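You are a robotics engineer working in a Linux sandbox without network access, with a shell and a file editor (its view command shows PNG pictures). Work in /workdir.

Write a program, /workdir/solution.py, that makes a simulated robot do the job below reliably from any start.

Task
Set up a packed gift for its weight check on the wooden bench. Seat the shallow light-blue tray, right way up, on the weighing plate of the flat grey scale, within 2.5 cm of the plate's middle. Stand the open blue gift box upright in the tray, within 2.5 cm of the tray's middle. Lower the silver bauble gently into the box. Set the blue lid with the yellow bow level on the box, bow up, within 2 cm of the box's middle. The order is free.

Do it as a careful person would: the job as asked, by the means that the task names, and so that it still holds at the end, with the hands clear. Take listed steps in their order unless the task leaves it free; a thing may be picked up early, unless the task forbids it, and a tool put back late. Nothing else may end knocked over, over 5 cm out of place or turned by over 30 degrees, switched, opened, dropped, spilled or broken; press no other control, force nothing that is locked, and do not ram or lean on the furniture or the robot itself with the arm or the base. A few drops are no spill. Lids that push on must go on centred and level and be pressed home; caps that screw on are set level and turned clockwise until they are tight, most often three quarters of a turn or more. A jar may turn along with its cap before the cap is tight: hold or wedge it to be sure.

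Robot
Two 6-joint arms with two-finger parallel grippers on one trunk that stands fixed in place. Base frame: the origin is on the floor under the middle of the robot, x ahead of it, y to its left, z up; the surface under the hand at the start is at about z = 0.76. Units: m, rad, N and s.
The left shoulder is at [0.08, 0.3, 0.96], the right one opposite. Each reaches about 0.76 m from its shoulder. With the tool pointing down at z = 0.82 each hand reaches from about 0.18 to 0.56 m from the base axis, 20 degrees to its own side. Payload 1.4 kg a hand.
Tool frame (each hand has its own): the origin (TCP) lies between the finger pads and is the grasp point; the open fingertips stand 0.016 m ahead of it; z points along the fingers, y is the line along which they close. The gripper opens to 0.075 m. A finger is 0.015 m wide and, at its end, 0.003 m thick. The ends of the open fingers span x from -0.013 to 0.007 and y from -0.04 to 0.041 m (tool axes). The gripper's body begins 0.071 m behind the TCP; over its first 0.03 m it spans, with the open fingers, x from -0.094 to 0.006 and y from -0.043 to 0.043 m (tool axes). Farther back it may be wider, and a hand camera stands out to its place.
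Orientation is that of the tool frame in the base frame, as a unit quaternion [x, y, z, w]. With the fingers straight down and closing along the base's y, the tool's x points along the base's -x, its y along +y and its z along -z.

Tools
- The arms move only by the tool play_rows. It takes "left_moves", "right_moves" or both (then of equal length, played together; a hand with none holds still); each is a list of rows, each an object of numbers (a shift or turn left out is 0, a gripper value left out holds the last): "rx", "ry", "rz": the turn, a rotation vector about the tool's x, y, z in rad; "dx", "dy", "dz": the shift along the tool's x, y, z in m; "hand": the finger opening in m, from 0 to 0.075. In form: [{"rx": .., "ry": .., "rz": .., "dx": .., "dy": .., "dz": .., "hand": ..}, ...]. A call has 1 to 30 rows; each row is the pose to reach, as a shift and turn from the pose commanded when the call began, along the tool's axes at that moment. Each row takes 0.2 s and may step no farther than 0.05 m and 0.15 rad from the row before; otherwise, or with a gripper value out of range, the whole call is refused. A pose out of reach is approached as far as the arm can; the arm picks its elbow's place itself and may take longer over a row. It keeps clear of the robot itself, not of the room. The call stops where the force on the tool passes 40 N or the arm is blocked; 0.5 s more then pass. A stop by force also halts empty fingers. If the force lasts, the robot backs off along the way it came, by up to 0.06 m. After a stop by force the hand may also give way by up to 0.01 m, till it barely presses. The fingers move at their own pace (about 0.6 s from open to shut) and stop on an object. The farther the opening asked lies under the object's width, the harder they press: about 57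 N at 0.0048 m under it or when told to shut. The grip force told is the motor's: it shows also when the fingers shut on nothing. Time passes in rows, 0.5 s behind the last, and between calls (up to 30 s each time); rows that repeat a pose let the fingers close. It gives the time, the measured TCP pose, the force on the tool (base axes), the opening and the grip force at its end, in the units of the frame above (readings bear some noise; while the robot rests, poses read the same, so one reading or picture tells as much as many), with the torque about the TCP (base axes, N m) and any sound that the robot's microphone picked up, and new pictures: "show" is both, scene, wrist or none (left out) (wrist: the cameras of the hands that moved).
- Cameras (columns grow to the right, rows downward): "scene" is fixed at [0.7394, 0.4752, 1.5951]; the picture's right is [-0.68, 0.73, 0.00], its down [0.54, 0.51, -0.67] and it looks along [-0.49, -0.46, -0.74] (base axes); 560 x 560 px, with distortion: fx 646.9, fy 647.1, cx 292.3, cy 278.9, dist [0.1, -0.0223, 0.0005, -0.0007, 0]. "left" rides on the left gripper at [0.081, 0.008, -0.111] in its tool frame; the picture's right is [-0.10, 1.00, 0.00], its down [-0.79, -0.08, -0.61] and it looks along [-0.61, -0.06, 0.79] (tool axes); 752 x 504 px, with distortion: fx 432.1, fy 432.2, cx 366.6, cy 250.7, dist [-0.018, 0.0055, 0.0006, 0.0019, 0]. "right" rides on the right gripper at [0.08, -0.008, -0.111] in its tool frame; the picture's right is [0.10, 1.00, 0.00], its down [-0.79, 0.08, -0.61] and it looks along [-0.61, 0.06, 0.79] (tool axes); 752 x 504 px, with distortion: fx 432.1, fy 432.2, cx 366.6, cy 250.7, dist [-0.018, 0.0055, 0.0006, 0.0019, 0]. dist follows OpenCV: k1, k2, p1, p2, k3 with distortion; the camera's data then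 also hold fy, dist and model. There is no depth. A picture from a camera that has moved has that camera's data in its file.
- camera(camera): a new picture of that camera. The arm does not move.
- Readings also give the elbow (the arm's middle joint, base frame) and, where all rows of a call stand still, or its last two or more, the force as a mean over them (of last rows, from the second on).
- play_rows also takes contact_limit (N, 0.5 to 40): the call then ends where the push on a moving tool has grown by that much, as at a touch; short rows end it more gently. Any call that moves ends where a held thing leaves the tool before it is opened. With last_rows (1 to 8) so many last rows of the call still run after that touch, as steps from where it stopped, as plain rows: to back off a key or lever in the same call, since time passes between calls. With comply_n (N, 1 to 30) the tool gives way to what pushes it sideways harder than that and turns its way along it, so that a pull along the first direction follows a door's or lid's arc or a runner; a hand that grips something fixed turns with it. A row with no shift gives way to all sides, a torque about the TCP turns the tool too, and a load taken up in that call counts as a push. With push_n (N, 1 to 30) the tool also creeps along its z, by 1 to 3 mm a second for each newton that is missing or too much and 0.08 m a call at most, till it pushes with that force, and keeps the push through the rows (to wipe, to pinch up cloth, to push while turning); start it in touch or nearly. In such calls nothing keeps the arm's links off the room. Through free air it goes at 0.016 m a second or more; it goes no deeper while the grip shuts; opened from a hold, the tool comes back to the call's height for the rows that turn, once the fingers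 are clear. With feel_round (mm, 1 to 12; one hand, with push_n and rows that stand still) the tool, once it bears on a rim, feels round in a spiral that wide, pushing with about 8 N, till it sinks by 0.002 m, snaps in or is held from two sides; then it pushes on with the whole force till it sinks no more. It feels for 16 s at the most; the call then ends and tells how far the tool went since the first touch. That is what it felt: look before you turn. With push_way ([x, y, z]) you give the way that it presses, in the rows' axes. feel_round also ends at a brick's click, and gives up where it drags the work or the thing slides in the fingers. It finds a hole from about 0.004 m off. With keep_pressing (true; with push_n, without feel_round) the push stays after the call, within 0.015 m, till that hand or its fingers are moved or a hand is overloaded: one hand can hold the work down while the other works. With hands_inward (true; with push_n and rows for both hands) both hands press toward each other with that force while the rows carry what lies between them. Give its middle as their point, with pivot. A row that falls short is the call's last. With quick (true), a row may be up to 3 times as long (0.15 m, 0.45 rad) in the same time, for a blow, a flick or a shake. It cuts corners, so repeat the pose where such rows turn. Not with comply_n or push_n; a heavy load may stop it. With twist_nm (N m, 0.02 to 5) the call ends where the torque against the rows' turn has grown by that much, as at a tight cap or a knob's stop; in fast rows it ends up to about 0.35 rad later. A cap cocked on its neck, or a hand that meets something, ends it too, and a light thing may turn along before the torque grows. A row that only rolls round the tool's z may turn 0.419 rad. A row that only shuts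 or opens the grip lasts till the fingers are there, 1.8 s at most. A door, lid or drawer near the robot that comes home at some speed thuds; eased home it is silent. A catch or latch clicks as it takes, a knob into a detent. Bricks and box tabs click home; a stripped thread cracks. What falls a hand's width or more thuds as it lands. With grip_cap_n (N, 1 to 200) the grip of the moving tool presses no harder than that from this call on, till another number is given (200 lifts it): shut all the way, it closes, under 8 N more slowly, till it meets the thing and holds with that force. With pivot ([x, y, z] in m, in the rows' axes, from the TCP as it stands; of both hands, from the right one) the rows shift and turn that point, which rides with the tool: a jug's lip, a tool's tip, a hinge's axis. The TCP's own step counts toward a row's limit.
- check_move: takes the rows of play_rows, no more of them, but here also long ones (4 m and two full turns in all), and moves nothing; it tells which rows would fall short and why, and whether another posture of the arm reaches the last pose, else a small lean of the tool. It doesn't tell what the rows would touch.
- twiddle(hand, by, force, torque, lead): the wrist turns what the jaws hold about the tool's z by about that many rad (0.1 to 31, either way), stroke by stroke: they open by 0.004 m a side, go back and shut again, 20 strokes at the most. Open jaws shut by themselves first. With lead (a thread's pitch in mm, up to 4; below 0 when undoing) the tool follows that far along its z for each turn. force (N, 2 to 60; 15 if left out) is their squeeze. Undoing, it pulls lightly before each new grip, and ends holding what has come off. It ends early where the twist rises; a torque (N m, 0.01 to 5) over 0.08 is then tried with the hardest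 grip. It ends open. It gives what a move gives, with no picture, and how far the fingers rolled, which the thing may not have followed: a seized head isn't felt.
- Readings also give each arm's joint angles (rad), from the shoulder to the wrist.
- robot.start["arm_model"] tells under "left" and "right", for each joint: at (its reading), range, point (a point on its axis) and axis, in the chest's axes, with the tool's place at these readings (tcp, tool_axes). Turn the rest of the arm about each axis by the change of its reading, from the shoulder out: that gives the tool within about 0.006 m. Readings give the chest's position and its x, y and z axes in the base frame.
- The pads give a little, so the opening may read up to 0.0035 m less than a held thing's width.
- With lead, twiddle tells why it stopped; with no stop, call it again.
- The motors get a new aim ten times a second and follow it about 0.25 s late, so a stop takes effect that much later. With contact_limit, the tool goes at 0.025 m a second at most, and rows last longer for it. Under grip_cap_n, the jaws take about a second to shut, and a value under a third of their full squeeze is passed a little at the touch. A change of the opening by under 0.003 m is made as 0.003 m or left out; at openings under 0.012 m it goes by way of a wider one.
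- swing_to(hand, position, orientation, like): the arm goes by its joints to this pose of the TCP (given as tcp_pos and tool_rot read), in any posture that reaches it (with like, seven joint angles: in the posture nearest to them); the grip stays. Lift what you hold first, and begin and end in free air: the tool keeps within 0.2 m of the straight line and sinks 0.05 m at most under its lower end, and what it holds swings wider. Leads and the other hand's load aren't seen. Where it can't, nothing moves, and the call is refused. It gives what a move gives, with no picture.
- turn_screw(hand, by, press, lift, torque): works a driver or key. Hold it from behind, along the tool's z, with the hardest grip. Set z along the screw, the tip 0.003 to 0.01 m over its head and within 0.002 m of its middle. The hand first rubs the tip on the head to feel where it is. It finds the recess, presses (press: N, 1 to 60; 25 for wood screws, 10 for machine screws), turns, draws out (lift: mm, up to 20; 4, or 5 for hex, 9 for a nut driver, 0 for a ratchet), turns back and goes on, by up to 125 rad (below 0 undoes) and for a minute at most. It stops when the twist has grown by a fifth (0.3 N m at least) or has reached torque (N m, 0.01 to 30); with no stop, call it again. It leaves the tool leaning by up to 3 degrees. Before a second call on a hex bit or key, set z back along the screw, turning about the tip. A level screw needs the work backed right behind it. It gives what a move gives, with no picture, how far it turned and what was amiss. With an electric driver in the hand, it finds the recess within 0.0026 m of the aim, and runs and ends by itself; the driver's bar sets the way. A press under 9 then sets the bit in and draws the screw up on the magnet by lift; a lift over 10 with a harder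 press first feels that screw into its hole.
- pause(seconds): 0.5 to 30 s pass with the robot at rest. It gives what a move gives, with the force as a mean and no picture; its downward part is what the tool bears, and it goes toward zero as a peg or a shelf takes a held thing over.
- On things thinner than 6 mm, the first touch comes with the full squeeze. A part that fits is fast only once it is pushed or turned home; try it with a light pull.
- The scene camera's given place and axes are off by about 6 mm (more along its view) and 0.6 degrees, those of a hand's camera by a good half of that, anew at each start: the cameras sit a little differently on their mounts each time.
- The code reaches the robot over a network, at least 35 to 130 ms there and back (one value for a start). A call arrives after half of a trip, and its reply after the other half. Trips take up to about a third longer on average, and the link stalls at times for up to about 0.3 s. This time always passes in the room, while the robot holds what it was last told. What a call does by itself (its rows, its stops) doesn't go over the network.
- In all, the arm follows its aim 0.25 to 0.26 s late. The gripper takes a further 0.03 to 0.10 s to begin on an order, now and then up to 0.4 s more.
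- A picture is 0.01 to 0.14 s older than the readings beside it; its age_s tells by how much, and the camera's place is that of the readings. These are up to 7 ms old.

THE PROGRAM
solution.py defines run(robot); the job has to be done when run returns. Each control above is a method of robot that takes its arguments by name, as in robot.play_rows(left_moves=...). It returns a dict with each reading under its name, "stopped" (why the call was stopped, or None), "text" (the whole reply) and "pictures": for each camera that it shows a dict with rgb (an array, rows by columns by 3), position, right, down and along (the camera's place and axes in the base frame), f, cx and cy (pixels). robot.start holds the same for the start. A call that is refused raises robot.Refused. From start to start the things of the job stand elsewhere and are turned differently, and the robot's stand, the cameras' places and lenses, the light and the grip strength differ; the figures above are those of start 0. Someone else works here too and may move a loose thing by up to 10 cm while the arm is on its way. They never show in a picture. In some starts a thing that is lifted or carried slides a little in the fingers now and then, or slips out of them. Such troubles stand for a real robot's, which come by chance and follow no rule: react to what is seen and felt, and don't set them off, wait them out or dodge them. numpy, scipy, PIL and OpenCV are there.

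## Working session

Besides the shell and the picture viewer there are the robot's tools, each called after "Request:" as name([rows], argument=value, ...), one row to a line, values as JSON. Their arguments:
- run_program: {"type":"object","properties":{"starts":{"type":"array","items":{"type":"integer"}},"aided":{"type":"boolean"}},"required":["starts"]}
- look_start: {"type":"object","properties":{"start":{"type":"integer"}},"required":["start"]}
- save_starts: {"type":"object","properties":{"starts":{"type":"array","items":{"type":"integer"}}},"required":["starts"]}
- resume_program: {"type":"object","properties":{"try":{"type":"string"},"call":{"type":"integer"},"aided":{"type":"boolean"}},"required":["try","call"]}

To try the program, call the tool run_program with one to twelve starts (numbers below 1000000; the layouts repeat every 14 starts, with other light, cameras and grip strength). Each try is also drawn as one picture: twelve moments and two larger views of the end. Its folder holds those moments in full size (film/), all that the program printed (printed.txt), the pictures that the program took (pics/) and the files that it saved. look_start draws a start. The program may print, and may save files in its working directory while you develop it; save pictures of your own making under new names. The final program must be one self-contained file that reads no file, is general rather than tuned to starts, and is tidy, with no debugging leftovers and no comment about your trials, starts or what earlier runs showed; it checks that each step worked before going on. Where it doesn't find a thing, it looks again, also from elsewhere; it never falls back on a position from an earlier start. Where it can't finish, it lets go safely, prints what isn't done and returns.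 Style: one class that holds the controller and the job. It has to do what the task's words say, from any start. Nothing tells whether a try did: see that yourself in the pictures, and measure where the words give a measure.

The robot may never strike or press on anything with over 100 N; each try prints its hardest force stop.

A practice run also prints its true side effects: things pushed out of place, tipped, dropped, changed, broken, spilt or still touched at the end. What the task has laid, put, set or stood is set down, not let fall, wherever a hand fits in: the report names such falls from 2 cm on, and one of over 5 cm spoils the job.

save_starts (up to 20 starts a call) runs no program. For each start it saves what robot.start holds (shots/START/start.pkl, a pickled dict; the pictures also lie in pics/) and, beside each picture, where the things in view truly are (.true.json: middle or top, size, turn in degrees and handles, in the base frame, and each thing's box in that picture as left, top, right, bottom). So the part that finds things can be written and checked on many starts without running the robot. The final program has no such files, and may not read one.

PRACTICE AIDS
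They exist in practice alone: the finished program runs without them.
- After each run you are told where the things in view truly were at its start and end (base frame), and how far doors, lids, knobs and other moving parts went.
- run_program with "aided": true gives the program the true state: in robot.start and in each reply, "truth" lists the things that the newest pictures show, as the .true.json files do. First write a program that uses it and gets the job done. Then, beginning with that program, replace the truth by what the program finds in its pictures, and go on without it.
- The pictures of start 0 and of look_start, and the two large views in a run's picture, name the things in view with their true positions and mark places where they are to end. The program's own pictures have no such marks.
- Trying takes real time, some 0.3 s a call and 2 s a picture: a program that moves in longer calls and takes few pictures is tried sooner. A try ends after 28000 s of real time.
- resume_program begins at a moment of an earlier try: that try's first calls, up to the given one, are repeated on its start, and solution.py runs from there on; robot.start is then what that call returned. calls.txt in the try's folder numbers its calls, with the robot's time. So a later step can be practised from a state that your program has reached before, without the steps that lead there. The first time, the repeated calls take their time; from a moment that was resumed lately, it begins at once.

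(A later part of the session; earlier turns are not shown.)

View /workdir/tmp/a.png

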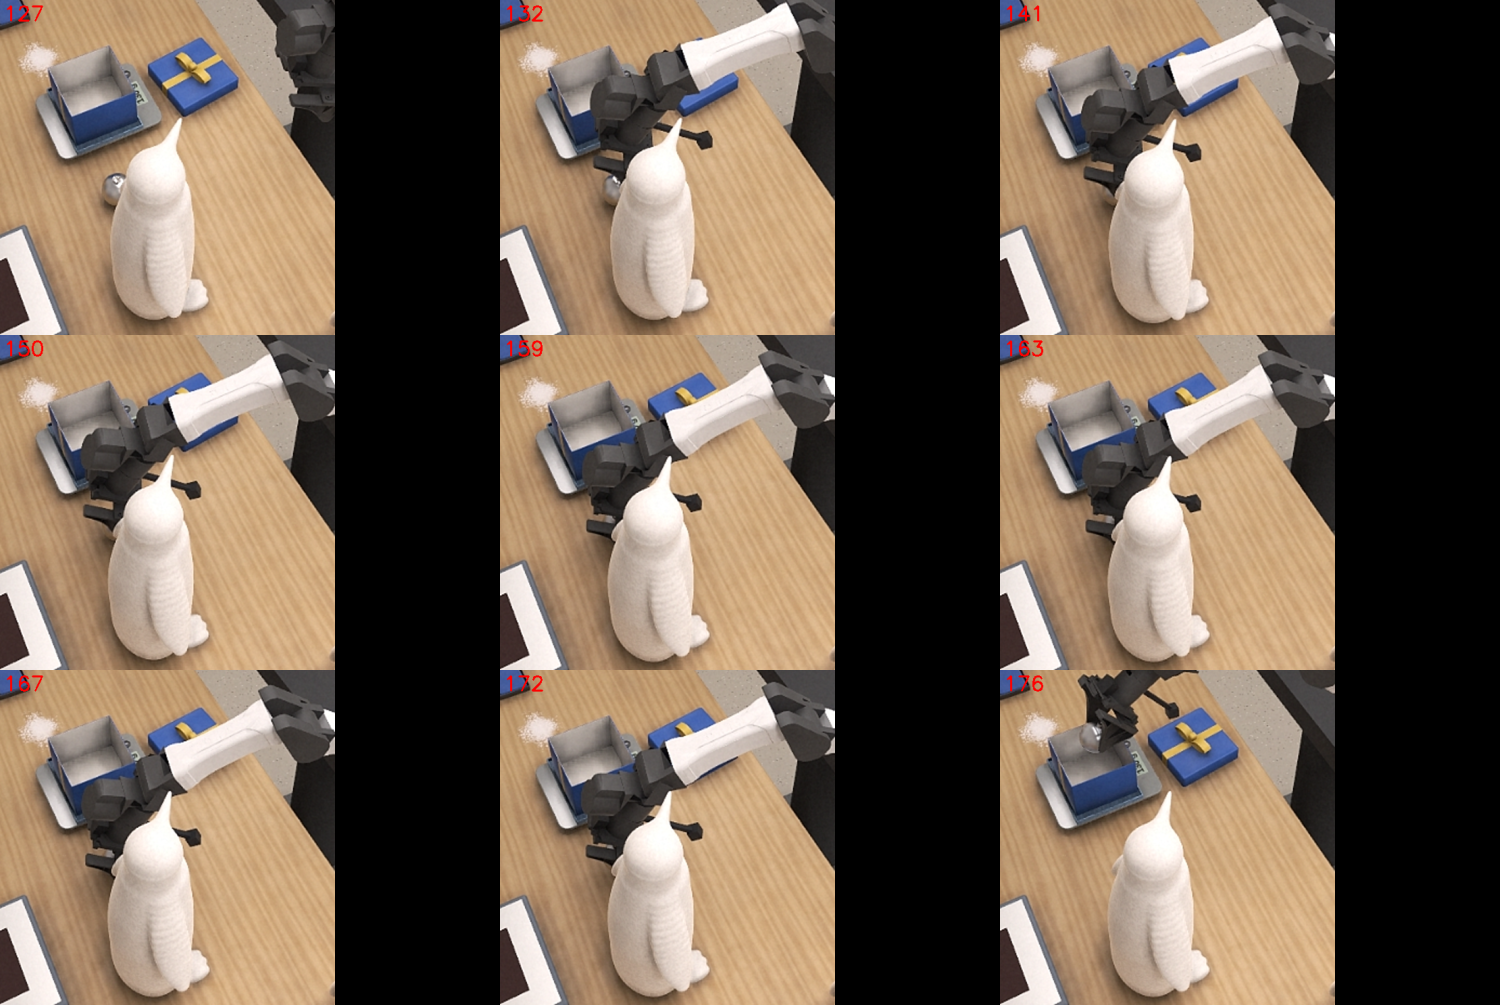

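```bash
cd /workdir; ls; wc -l src/*.py; cat build.sh; cat empty.py; cat src/a_geom.py src/b_shapes.py
```

```text
__pycache__
build.sh
devlib.py
devtail.py
empty.py
exp1.py
exp2.py
exp3.py
exp4.py
explore1.py
explore2.py
explore3.py
pics
runs
shots
solution.py
src
start0
tmp
  150 src/a_geom.py
  317 src/b_shapes.py
  353 src/c_vision.py
  434 src/d_core.py
  168 src/e_plan.py
  270 src/f_job.py
 1692 total
#!/bin/bash
# build.sh            -> final solution.py ; build.sh X.py -> with dev harness and X.py
cd /workdir
if [ -z "$1" ]; then cat src/*.py > solution.py; else cat src/*.py devtail.py "$@" > solution.py; fi
python3 -m py_compile solution.py
ROUNDS=12
from contextlib import suppress
from copy import deepcopy
from itertools import combinations, product
from types import SimpleNamespace

import cv2
import numpy as np
from scipy.spatial import ConvexHull, KDTree
from scipy.spatial.transform import Rotation

UP = np.array([0.0, 0.0, 1.0])


# ---------------------------------------------------------------- poses (4 x 4 matrices)

def pose(position=(0, 0, 0), rotation=np.eye(3)):
    T = np.zeros(np.broadcast_shapes(np.shape(position)[:-1], np.shape(rotation)[:-2]) + (4, 4))
    T[..., :3, :3], T[..., :3, 3], T[..., 3, 3] = rotation, position, 1
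    return T


def turn(vector):
    return Rotation.from_rotvec(vector).as_matrix()


def flat_pose(x, y, z, yaw):
    return pose((x, y, z), turn(UP * yaw))


def inverse(T):
    return pose(-T[:3, :3].T @ T[:3, 3], T[:3, :3].T)


def apply(T, points):
    return np.asarray(points) @ T[:3, :3].T + T[:3, 3]


def apply_each(poses, points):
    return points @ poses[:, :3, :3].swapaxes(1, 2) + poses[:, None, :3, 3]


def nudged(T, change):
    """T shifted by change[:3] and turned about its own origin by change[3:], in the parent's axes."""
    return pose(T[..., :3, 3] + change[..., :3], turn(change[..., 3:]) @ T[..., :3, :3])


def shifted(T, shift):
    return pose(T[..., :3, 3] + shift, T[..., :3, :3])


def difference(A, B):
    """The change that nudges B onto A."""
    rotation = Rotation.from_matrix(A[..., :3, :3] @ B[..., :3, :3].swapaxes(-1, -2))
    return np.concatenate([A[..., :3, 3] - B[..., :3, 3], rotation.as_rotvec()], -1)


def apart(A, B, size=0.1):
    """How far the points of a thing of this size lie from each other at two poses, roughly."""
    return np.linalg.norm(difference(A, B) * np.repeat([1, size], 3), axis=-1)


def lever(offset):
    """Turns a nudge of a frame into the nudge of a point that rides at this offset from it."""
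    matrix = np.eye(6)
    matrix[:3, 3:] = np.cross(offset, np.eye(3))
    return matrix


def in_axes_of(T):
    """Turns a nudge in the axes of T into one in its parent's axes."""
    return np.kron(np.eye(2), T[:3, :3])


def yaw_of(T):
    return np.arctan2(T[1, 0], T[0, 0])


def lean_of(T):
    return np.arccos(np.clip(T[2, 2], -1, 1))


def between(A, B, spacing=0.02):
    """Poses along the straight way from A to B."""
    return nudged(A, np.linspace(0, 1, 2 + int(apart(A, B, 0.15) / spacing))[:, None] * difference(B, A))


def taut(heights):
    """The heights of a string pulled tight over these."""
    index = np.arange(len(heights))
    return np.max([np.interp(index, [0, a, b, index[-1]], heights[[0, a, b, -1]]) for a in index for b in index[a:]] + [heights], 0)


def wrapped(angle, period=2 * np.pi):
    return (angle + period / 2) % period - period / 2


def hand_axes(heading, tilt):
    """Fingers that close level and point down, raised by tilt toward the heading."""
    return turn(UP * heading) @ turn([0, -tilt, 0]) @ np.diag([-1.0, 1.0, -1.0])


# ---------------------------------------------------------------- arms

HANDS = ("left", "right")
DRIVEN = [0, 1, 3, 4, 5, 6]
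JOINT_FRICTION = np.array([0.004, 0.015, 0.007, 0.006, 0.005, 0.0045])
JOINT_JERK = np.array([0.0006, 0.002, 0.004, 0.003, 0.001, 0.001])
JOINT_JUMP = np.array([0.002, 0.01, 0.009, 0.0035, 0.003, 0.004])


def make_arm(model, chest):
    axes = np.array(model["axis"])[DRIVEN]
    return SimpleNamespace(
        points=apply(chest, model["point"])[DRIVEN], axes=axes / np.linalg.norm(axes, axis=1, keepdims=True) @ chest[:3, :3].T,
        at=np.array(model["at"])[DRIVEN], limits=np.array(model["range"])[DRIVEN].T,
        tool=chest @ pose(model["tcp"], Rotation.from_matrix(np.transpose(model["tool_axes"])).as_matrix()))


def arm_chain(arm, joints):
    """The tool's pose, its Jacobian and the joints' places, for one or many sets of joint angles."""
    T, points, axes = pose(np.zeros(joints.shape[:-1] + (3,))), [], []
    for point, axis, angle in zip(arm.points, arm.axes, (joints - arm.at).T):
        points.append(T[..., :3, :3] @ point + T[..., :3, 3])
        axes.append(T[..., :3, :3] @ axis)
        rotation = turn(np.multiply.outer(angle, axis))
        T = T @ pose(point - rotation @ point, rotation)
    T, points, axes = T @ arm.tool, np.stack(points, -2), np.stack(axes, -2)
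    return T, np.concatenate([np.cross(axes, T[..., None, :3, 3] - points), axes], -1).swapaxes(-1, -2), points


def burden(arm, tools):
    """How each joint's sag and friction scale with the reach."""
    reach = np.linalg.norm(tools[..., :2, 3] - arm.points[0, :2], axis=-1)
    return np.where(np.arange(6) == 1, 0.25 + 1.3 * reach[..., None], 1.0)


def arm_solve(arm, goals, start, rounds=25):
    """Joint angles that bring the tool to one or many poses, and how far each falls short."""
    joints, weight = np.broadcast_to(start, goals.shape[:-2] + (6,)), np.repeat([1, 0.2], 3)
    for _ in range(rounds):
        T, jacobian, _ = arm_chain(arm, joints)
        error, slope = difference(goals, T) * weight, jacobian * weight[:, None]
        short = np.linalg.norm(error, axis=-1)
        if short.max() < 1e-5:
            break
        back = slope.swapaxes(-1, -2)
        step = np.linalg.solve(back @ slope + (1e-5 + 0.02 * short[..., None, None]) * np.eye(6), back @ error[..., None])[..., 0]
        joints = np.clip(joints + step / np.maximum(np.abs(step).max(-1, keepdims=True) / 0.4, 1), *arm.limits)
    return joints, short


# ---------------------------------------------------------------- shapes of the things and the gripper

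BENCH_Z = 0.76
SCALE_HEIGHT, PLATE_MIDDLE = 0.018, np.array([0.0, 0.018, 0.018])
TRAY_FLOOR, BOX_FLOOR, WALL = 0.002, 0.004, 0.003
BOW = np.array([[-0.046, -0.01, 0.03], [0.046, 0.01, 0.052]])

# Mixes of red, green and blue that fall off across an edge, and the least fall per pixel that counts.
BLUE_MIX, COOL_MIX, GREY_MIX, GREEN_MIX, DARK_MIX, ANY_MIX = range(6)
MIXES = np.array([[-1.0, -0.2, 0.8], [-1.0, 0.0, 1.0], [-0.64, 0.0, 1.0], [-1.2, 2.4, -1.0], [-0.4, 0.0, -0.6]], np.float32)
LEAST_FALL = np.array([0.06, 0.025, 0.018, 0.025, 0.04, 0.025])
SIDES = [(np.array([a, b, 0.0]), np.array([-b, a, 0.0])) for a, b in ((1, 0), (0, 1), (-1, 0), (0, -1))]


def rounded_ring(half_x, half_y, z, radius=0.0, steps=1):
    return np.array([[sx * (half_x - radius + radius * np.cos(a)), sy * (half_y - radius + radius * np.sin(a)), z]
                     for sx in (-1, 1) for sy in (-1, 1) for a in np.linspace(0, np.pi / 2, steps)])


def mark(start, end, normal, falling, mix):
    """An edge drawn on a face with this normal; the colour mix falls off toward `falling`."""
    return SimpleNamespace(ends=np.array([start, end], float), normal=np.array(normal, float),
                           falling=np.array(falling, float), mix=mix)


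def patch(colour, normal, xs, ys, zs, weight=1.0):
    """A grid of spots that show a colour when seen from the side of the normal."""
    return [(colour, (x, y, z), normal, weight) for x in xs for y in ys for z in zs]


def make_shape(colour, mix, half, height, hull, marks, spots, symmetry, outlined=np.inf):
    """A shape whose frame is at the middle of its underside; from the height `outlined` up, its outline shows from above only."""
    for normal, along in SIDES:
        reach, width = np.abs(normal[:2]) @ half, np.abs(along[:2]) @ half
        for s in np.linspace(-0.85, 0.85, 5):
            place = normal * (reach + 0.007) + along * s * width
            spots += [("beside", place, normal, 1.0), ("beside", place + UP * height, -normal, 1.0)]
    return SimpleNamespace(colour=colour, mix=mix, half=np.array(half), height=height, hull=np.vstack(hull), marks=marks,
                           spots=[np.array(column) for column in zip(*spots)], symmetry=symmetry, radius=0.0, outlined=outlined)


def wrapped_sides(half, low, high):
    """The marks and spots of four blue walls, two of which bear the ribbon."""
    marks = [mark((s * 0.0091, f * (half + 0.0005), low), (s * 0.0091, f * (half + 0.0005), high), (0, f, 0), (-s, 0, 0), BLUE_MIX)
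             for s in (-1, 1) for f in (-1, 1)]
    levels = np.linspace(high, low, int((high - low) / 0.025) + 2)[:-1] - 0.006
    spots = [("yellow" if s == 0 and normal[1] else "blue", normal * half + along * s + UP * z, normal, 1.0)
             for normal, along in SIDES for s in (-0.056, -0.028, 0, 0.028, 0.056) for z in levels]
    return marks, spots


def tray_shape():
    spots = patch("pale", UP, np.linspace(-0.076, 0.076, 7), np.linspace(-0.061, 0.061, 6), [0.008])
    return make_shape("pale", COOL_MIX, (0.085, 0.07), 0.012, [rounded_ring(0.085, 0.0699, z) for z in (0, 0.0119)],
                      [], spots, np.pi)


def box_shape():
    half, height = 0.065, 0.0972
    marks, spots = wrapped_sides(half, 0.004, height - 0.004)
    marks += [mark(0.0646 * (n + t) + UP * height, 0.0646 * (n - t) + UP * height, n, -n, BLUE_MIX) for n, t in SIDES]
    spots += patch("liner", UP, np.linspace(-0.055, 0.055, 5), np.linspace(-0.055, 0.055, 5), [height])
    return make_shape("blue", BLUE_MIX, (half, half), height, [rounded_ring(half, half, z) for z in (0, height)],
                      marks, spots, np.pi, height)


def lid_shape():
    half, height = 0.0696, 0.0296
    marks, spots = wrapped_sides(half, 0.002, height - 0.003)
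    marks += [mark((s * 0.0091, f * 0.024, height + 0.0005), (s * 0.0091, f * 0.065, height + 0.0005), UP, (-s, 0, 0), BLUE_MIX)
              for s in (-1, 1) for f in (-1, 1)]
    spots += patch("blue", UP, (-0.061, -0.04, -0.02, 0.02, 0.04, 0.061), (-0.061, -0.038, 0.038, 0.061), [height])
    spots += patch("blue", UP, (-0.061, 0.061), (-0.013, 0.013), [height])
    spots += patch("yellow", UP, [0], np.linspace(-0.06, 0.06, 7), [height], 1.5)
    spots += patch("yellow", UP, (-0.035, -0.02, 0.02, 0.035), [0], [height + 0.015], 1.5)
    hull = [rounded_ring(half - inset, half - inset, z, 0.002, 2)
            for inset, z in ((0, 0), (0, height - 0.0034), (0.001, height - 0.001), (0.0034, height))]
    return make_shape("blue", BLUE_MIX, (half, half), height, hull, marks, spots, np.pi)


def scale_shape():
    top = SCALE_HEIGHT
    corners = [(-0.0301, -0.0975, top), (0.0301, -0.0975, top), (0.0301, -0.0731, top), (-0.0301, -0.0731, top)]
    marks = [mark(corners[i], corners[(i + 1) % 4], UP, SIDES[i - 1][0], GREEN_MIX) for i in range(4)]
    spots = patch("grey", UP, np.linspace(-0.074, 0.074, 6), np.linspace(-0.06, 0.098, 6), [top])
    spots += patch("grey", UP, (-0.07, -0.045), [-0.095], [top]) + patch("button", UP, [0.055], [-0.086], [top], 2.0)
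    spots += patch("green", UP, (-0.023, 0.023), (-0.091, -0.08), [top], 1.5)
    hull = [rounded_ring(0.085 - inset, 0.1102 - inset, z, 0.019 - inset, 5) for inset, z in ((0, 0.0161), (0.0016, top))]
    return make_shape("grey", GREY_MIX, (0.085, 0.11), top, hull, marks, spots, 2 * np.pi)


def bauble_shape():
    """The frame is at the ball's middle; the spots lie on a disc that faces the camera, y upward."""
    radius = 0.03
    spots = [(colour, (share * radius * np.cos(a), share * radius * np.sin(a) + lift, 0), UP, 1.0)
             for colour, share, lift, count in (("shiny", 0.25, 0.004, 6), ("shiny", 0.6, 0.006, 12), ("beside", 1.2, 0, 18))
             for a in np.arange(count) * 2 * np.pi / count]
    return SimpleNamespace(colour="shiny", mix=ANY_MIX, half=np.array([radius, radius]), height=radius, radius=radius,
                           spots=[np.array(column) for column in zip(*spots)], symmetry=0.0)


SHAPES = dict(lid=lid_shape(), tray=tray_shape(), box=box_shape(), scale=scale_shape(), bauble=bauble_shape())

# A finger's outline as the hand's camera sees it, and the solids that hide the view: x, outward from the pad, z.
FINGER_EDGES = (((0.005, 0.0032, 0.0175), (0.005, 0.0068, -0.0025), (0, 1, 0)),
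                ((0.005, 0.0083, -0.0105), (0.005, 0.0189, -0.0355), (0, 1, 0)),
                ((-0.012, 0.0004, 0.0115), (-0.029, -0.001, -0.0235), (0, -1, 0)),
                ((0.003, -0.0006, 0.0193), (0.003, 0.0026, 0.0193), (0.6, 0, 0.8)))
FINGER_SOLIDS = (((0.003, 0, 0.02), (0.003, 0.003, 0.02), (-0.012, 0, 0.016), (0.005, 0.008, -0.007), (-0.022, -0.001, -0.01)),
                 ((0.005, 0.008, -0.007), (-0.022, -0.001, -0.01), (0.005, 0.024, -0.046), (0.006, 0.024, -0.066),
                  (-0.05, -0.001, -0.066), (-0.05, 0.016, -0.036)),
                 ((-0.05, 0.016, -0.036), (-0.094, 0.024, -0.056), (-0.094, 0.024, -0.07), (-0.094, 0.008, -0.07),
                  (-0.01, 0.02, -0.066)))
PALM_SOLID = np.array([[x, y, z] for x, z in ((0.006, -0.06), (0.006, -0.11), (-0.05, -0.1)) for y in (-0.045, 0.045)])
OPEN = 0.075


def cuboid(xs, ys, zs):
    return np.array([(x, y, z) for x in xs for y in ys for z in zs])


WRIST_SOLIDS = [cuboid((-0.094, 0.006), (-0.045, 0.045), (-0.085, -0.066)), cuboid((-0.078, -0.01), (-0.034, 0.034), (-0.15, -0.085)),
                cuboid((-0.12, -0.01), (-0.034, 0.034), (-0.2, -0.135)), cuboid((0.072, 0.1), (-0.02, 0.02), (-0.13, -0.105)),
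                cuboid((-0.01, 0.08), (-0.012, 0.012), (-0.124, -0.11))]


def finger_shape(gap):
    marks = [mark(*(np.array([a, b]) + [0, gap / 2, 0]) * [1, side, 1], (0.6, 0, -0.8), np.array(falling) * [1, side, 1], DARK_MIX)
             for side in (-1, 1) for a, b, falling in FINGER_EDGES]
    return SimpleNamespace(radius=0.0, hull=[], marks=marks)


def gripper_solids(gap):
    return [PALM_SOLID] + [(np.array(solid) + [0, gap / 2, 0]) * [1, side, 1] for side in (-1, 1) for solid in FINGER_SOLIDS]


def bounds_of(name):
    """The low and high corners of one block that stands for a thing."""
    shape = SHAPES[name]
    if shape.radius:
        return np.full(3, -0.85 * shape.radius), np.full(3, 0.85 * shape.radius)
    return np.r_[-shape.half, 0], np.r_[shape.half, shape.height]


def arm_links(arm):
    """Solids round the upper arm and the forearm."""
    places = arm_chain(arm, arm.joints)[2]
    corners = cuboid((-0.025, 0.025), (-0.025, 0.025), (-0.025, 0.025))
    return [np.vstack([places[i] + corners, places[i + 1] + corners]) for i in (1, 2, 3)]


def open_walls(half_x, half_y, height, floor):
    return [((-half_x, -half_y, 0), (half_x, half_y, floor))] + [
        ((x0, y0, 0), (x1, y1, height)) for x0, y0, x1, y1 in (
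            (-half_x, -half_y, WALL - half_x, half_y), (half_x - WALL, -half_y, half_x, half_y),
            (-half_x, -half_y, half_x, WALL - half_y), (-half_x, half_y - WALL, half_x, half_y))]


# What a thing is made of when it comes to keeping clear of it: blocks with their low and high corners.
BLOCKS = {name: np.array(blocks) for name, blocks in dict(
    tray=open_walls(0.085, 0.07, 0.012, TRAY_FLOOR), box=open_walls(0.065, 0.065, 0.097, BOX_FLOOR),
    lid=[((-0.07, -0.07, 0), (0.07, 0.07, 0.03)), BOW],
    scale=[((-0.085, -0.11, 0), (0.085, 0.11, SCALE_HEIGHT)), ((0.045, -0.096, 0), (0.065, -0.076, 0.024))],
    bauble=[((-0.008, -0.008, 0), (0.008, 0.008, 0.045))],
    hand=[(solid.min(0), solid.max(0)) for solid in WRIST_SOLIDS + gripper_solids(OPEN)],
    chest=[((-0.3, -0.41, -0.165), (0.154, 0.41, -0.106)), ((-0.3, -0.04, -0.5), (0.04, 0.04, 0.7)),
           ((-0.3, 0.26, -0.16), (0.1, 0.34, 0.04)), ((-0.3, -0.34, -0.16), (0.1, -0.26, 0.04))]).items()}


def distance_to(name, T, points):
    local = apply(inverse(T), points)
    distance = np.linalg.norm(local, axis=-1) - SHAPES[name].radius if name == "bauble" else np.inf
    for low, high in BLOCKS[name]:
        beyond = np.maximum(low - local, local - high)
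        distance = np.minimum(distance, np.linalg.norm(np.maximum(beyond, 0), axis=-1) + np.minimum(beyond.max(-1), 0))
    return distance


def filled(solids, spacing=0.012):
    """Points that fill convex solids, given by their corners."""
    points = [np.linspace(a, b, 2 + int(np.linalg.norm(b - a) / spacing)) for solid in solids for a, b in combinations(solid, 2)]
    points = np.vstack(solids + points)
    return points[np.unique(np.round(points / spacing), axis=0, return_index=True)[1]]


def hand_points(gap):
    return np.vstack([filled(gripper_solids(gap), 0.008), filled(WRIST_SOLIDS, 0.02)])


def thing_points(name):
    points = filled([cuboid(*zip(*bounds_of(name)))], 0.015)
    if name == "bauble":
        return np.vstack([points / np.maximum(np.linalg.norm(points, axis=1, keepdims=True), 0.01), -UP]) * SHAPES[name].radius
    return points


def depth_among(things, points):
    """How far the points have to rise to be over the bench and over every thing they stand above or in."""
    depth = BENCH_Z - points[:, 2].min()
    for name, T in things.items():
        local = apply(inverse(T), points)
        over = (np.abs(local[:, :2]) < SHAPES[name].half + 0.005).all(1)
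        depth = np.max((BLOCKS[name][:, 1, 2].max() - local[:, 2])[over], initial=depth)
    return depth


# ---------------------------------------------------------------- grips

TILTS = np.radians(np.arange(5, 62, 4))
TIP = np.array([[0.003, 0, 0.02], [-0.012, 0, 0.016]])
HEADINGS = np.radians(np.arange(0, 360, 10))


def pinch(x, y, z, heading, tilt):
    """The tool's pose with the lower end of its fingertips at a place."""
    axes = hand_axes(heading, tilt)
    tip = TIP @ axes.T
    return pose(np.array([x, y, z]) - np.r_[(axes @ [-0.004, 0, 0.013])[:2], tip[:, 2].min()], axes)


def wall_grips(name, low):
    half = SHAPES[name].half - WALL / 2
    return [(pinch(*(normal[:2] * half + way * shift * along[:2]), low, np.arctan2(way * along[1], way * along[0]), tilt),
             tilt + 12 * abs(shift))
            for normal, along in SIDES for way in (-1, 1) for shift in (-0.03, -0.015, 0, 0.015, 0.03) for tilt in TILTS]


def bow_grips():
    """Grips on the bow's knot, which sits a little askew on the lid."""
    return [(pinch(0, 0, 0.032, heading + 0.1, tilt), tilt) for heading in (0, np.pi) for tilt in np.radians(np.arange(5, 82, 4))]


def round_grips(place, point, cost):
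    """Grips from all sides that have a point of the pads (tool frame) at a place (the heading along x)."""
    return [(flat_pose(0, 0, 0, heading) @ pose(place, hand_axes(0, tilt)) @ pose(-np.array(point)), tilt + cost)
            for heading in HEADINGS for tilt in TILTS]


def make_hold(grips, opening, widths, parting, rise, squeeze, delicate=False):
    """Tool poses (in the thing's frame) with their costs, the fingers' gap before and during the hold and how much
    it widens after, the height to come down from, and the grip force."""
    poses, costs = (np.array(column) for column in zip(*grips))
    return SimpleNamespace(poses=poses, costs=costs, opening=opening, widths=widths, parting=parting, rise=rise,
                           squeeze=squeeze, delicate=delicate)


# A hold round the bauble's ball is the surer one. Held by its cap it reaches farther into a box that stands far off.
HOLDS = dict(
    tray=[make_hold(wall_grips("tray", TRAY_FLOOR + 0.001), 0.024, (0.0002, 0.009), 0.012, 0.025, 25)],
    box=[make_hold(wall_grips("box", SHAPES["box"].height - 0.028), 0.036, (0.0002, 0.009), 0.019, 0.042, 25)],
    lid=[make_hold(bow_grips(), 0.046, (0.01, 0.026), 0.019, 0.03, 25)],
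    bauble=[make_hold(round_grips((0, 0, 0), (-0.004, 0, 0.008), 0), OPEN, (0.05, 0.062), 0.0065, 0.042, 12),
            make_hold(round_grips((-0.0012, 0, 0.0319), (0.005, 0, 0.017), 8), 0.036, (0.009, 0.02), 0.012, 0.028, 15, True)])


# ---------------------------------------------------------------- ways of setting things down

# In the order of the job: what each thing goes on, its place there, and how far it may end from that.
BASES = dict(tray="scale", box="tray", bauble="box", lid="box")
SEATS = dict(tray=PLATE_MIDDLE, box=UP * TRAY_FLOOR, bauble=UP * (BOX_FLOOR + 0.03), lid=UP * 0.0704)
SLACK = dict(tray=(0.02, 0.02, 0.01), box=(0.02, 0.006, 0.005), bauble=(0.045, 0.045, 0.02), lid=(0.015, 0.015, 0.006))
LEAN_SLACK = dict(tray=0.1, box=0.042, bauble=np.inf, lid=0.05)
OFF_MIDDLE = 0.02

# The play (m, rad) that a thing has in its place, and how far off the middle a close-fitting one may seem while it goes in.
FREE = np.inf
PLAY = dict(tray=(FREE, FREE, 0.0004, 0.002, 0.002, FREE), box=(FREE, 0.0015, 0.0004, 0.002, 0.002, 0.02),
            bauble=(FREE, FREE, 0.0004, FREE, FREE, FREE), lid=(0.0015, 0.0015, FREE, FREE, FREE, 0.02))
CLOSE_FIT = dict(box=(0.02, 0.006), lid=(0.006, 0.006))

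# Stages: lean, shift toward the low side, height over the seat. The box and the lid fit closely: they go in with
# one side low, slide till that side bears, and only then come level. The lid has a low corner, and its two walls
# there come to bear in turn, since one that bears would drag the box along before the other.
STAGES = dict(tray=((0, 0, 0.022), (0, 0, 0.01), (0, 0, 0)),
              box=((0.12, -0.007, 0.028), (0.12, -0.007, 0.004), (0.12, 0.004, 0.003), (0.11, 0.004, -0.002),
                   (0, 0.003, -0.001), (0, 0.002, 0)),
              lid=((0.19, 0.006, 0.042), (0.19, 0.006, 0.017), (0.19, (-0.005, 0.006), 0.017), (0.19, (-0.005, -0.007), 0.017),
                   (0, (-0.006, -0.008), 0.014), (0, -0.0005, 0)))


def floor_at(name, things, places):
    """The height at which a thing would stand at each of these places."""
    floor = np.full(len(places), BENCH_Z)
    while name in BASES:
        base = BASES[name]
        if base in things:
            over = (np.abs(apply(inverse(things[base]), places)[:, :2]) < SHAPES[base].half).all(1)
            floor[over] = np.maximum(floor[over], things[base][2, 3] + SEATS[name][2] - SHAPES[name].radius)
        name = base
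    return floor


def ways_in(name, offset, yaw, homeward):
    """The ways onto a base, in whose frame the thing now has this yaw and the arm stands toward `homeward`.

    Each has the thing's poses at the stages, in that frame, and the point of it that leads."""
    low, order = np.where(homeward < 0, -1, 1) * [name == "lid", 1], np.argsort(-np.abs(homeward))
    pivot = np.r_[low * SHAPES[name].half * (name in CLOSE_FIT), 0]
    axis = np.cross(UP, np.r_[low, 0]) / np.linalg.norm(low)
    poses = np.array([pose(SEATS[name] + np.r_[offset + low * np.resize(shift, 2)[order], lift] + pivot, turn(axis * lean))
                      for lean, shift, lift in STAGES[name]]) @ pose(-pivot)
    return [SimpleNamespace(poses=poses @ flat_pose(0, 0, 0, goal), lead=pivot @ turn(UP * goal), cost=0.12 * abs(wrapped(goal - yaw)))
            for goal in np.arange(0, 4, 2 if name == "tray" else 1) * np.pi / 2]


def ways_down(grip, homeward):
    """The bauble's ways down the box. They end `short` of its floor only where the hand cannot go deeper."""
    away = min((normal for normal, _ in SIDES), key=lambda normal: normal[:2] @ homeward)
    ways = []
    for swing, tilt in product(np.radians([-20, -10, 0, 10, 20]), TILTS[3:]):
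        high, low = (hand_axes(np.arctan2(away[1], away[0]) + swing, tilt + more) @ grip[:3, :3].T for more in (0.17, 0))
        for offset, short in product((-0.008, 0, 0.008, 0.016, 0.024), (0, 0.008, 0.016, 0.026, 0.036)):
            places = SEATS["bauble"] + np.outer([-0.008, offset, offset], away) + np.outer([0.106, short + 0.035, short], UP)
            ways.append(SimpleNamespace(poses=pose(places, np.array([high, low, low])), lead=UP * 0.03,
                                        cost=12 * abs(offset) + 2 * lean_of(low) + 500 * short))
    return ways
```

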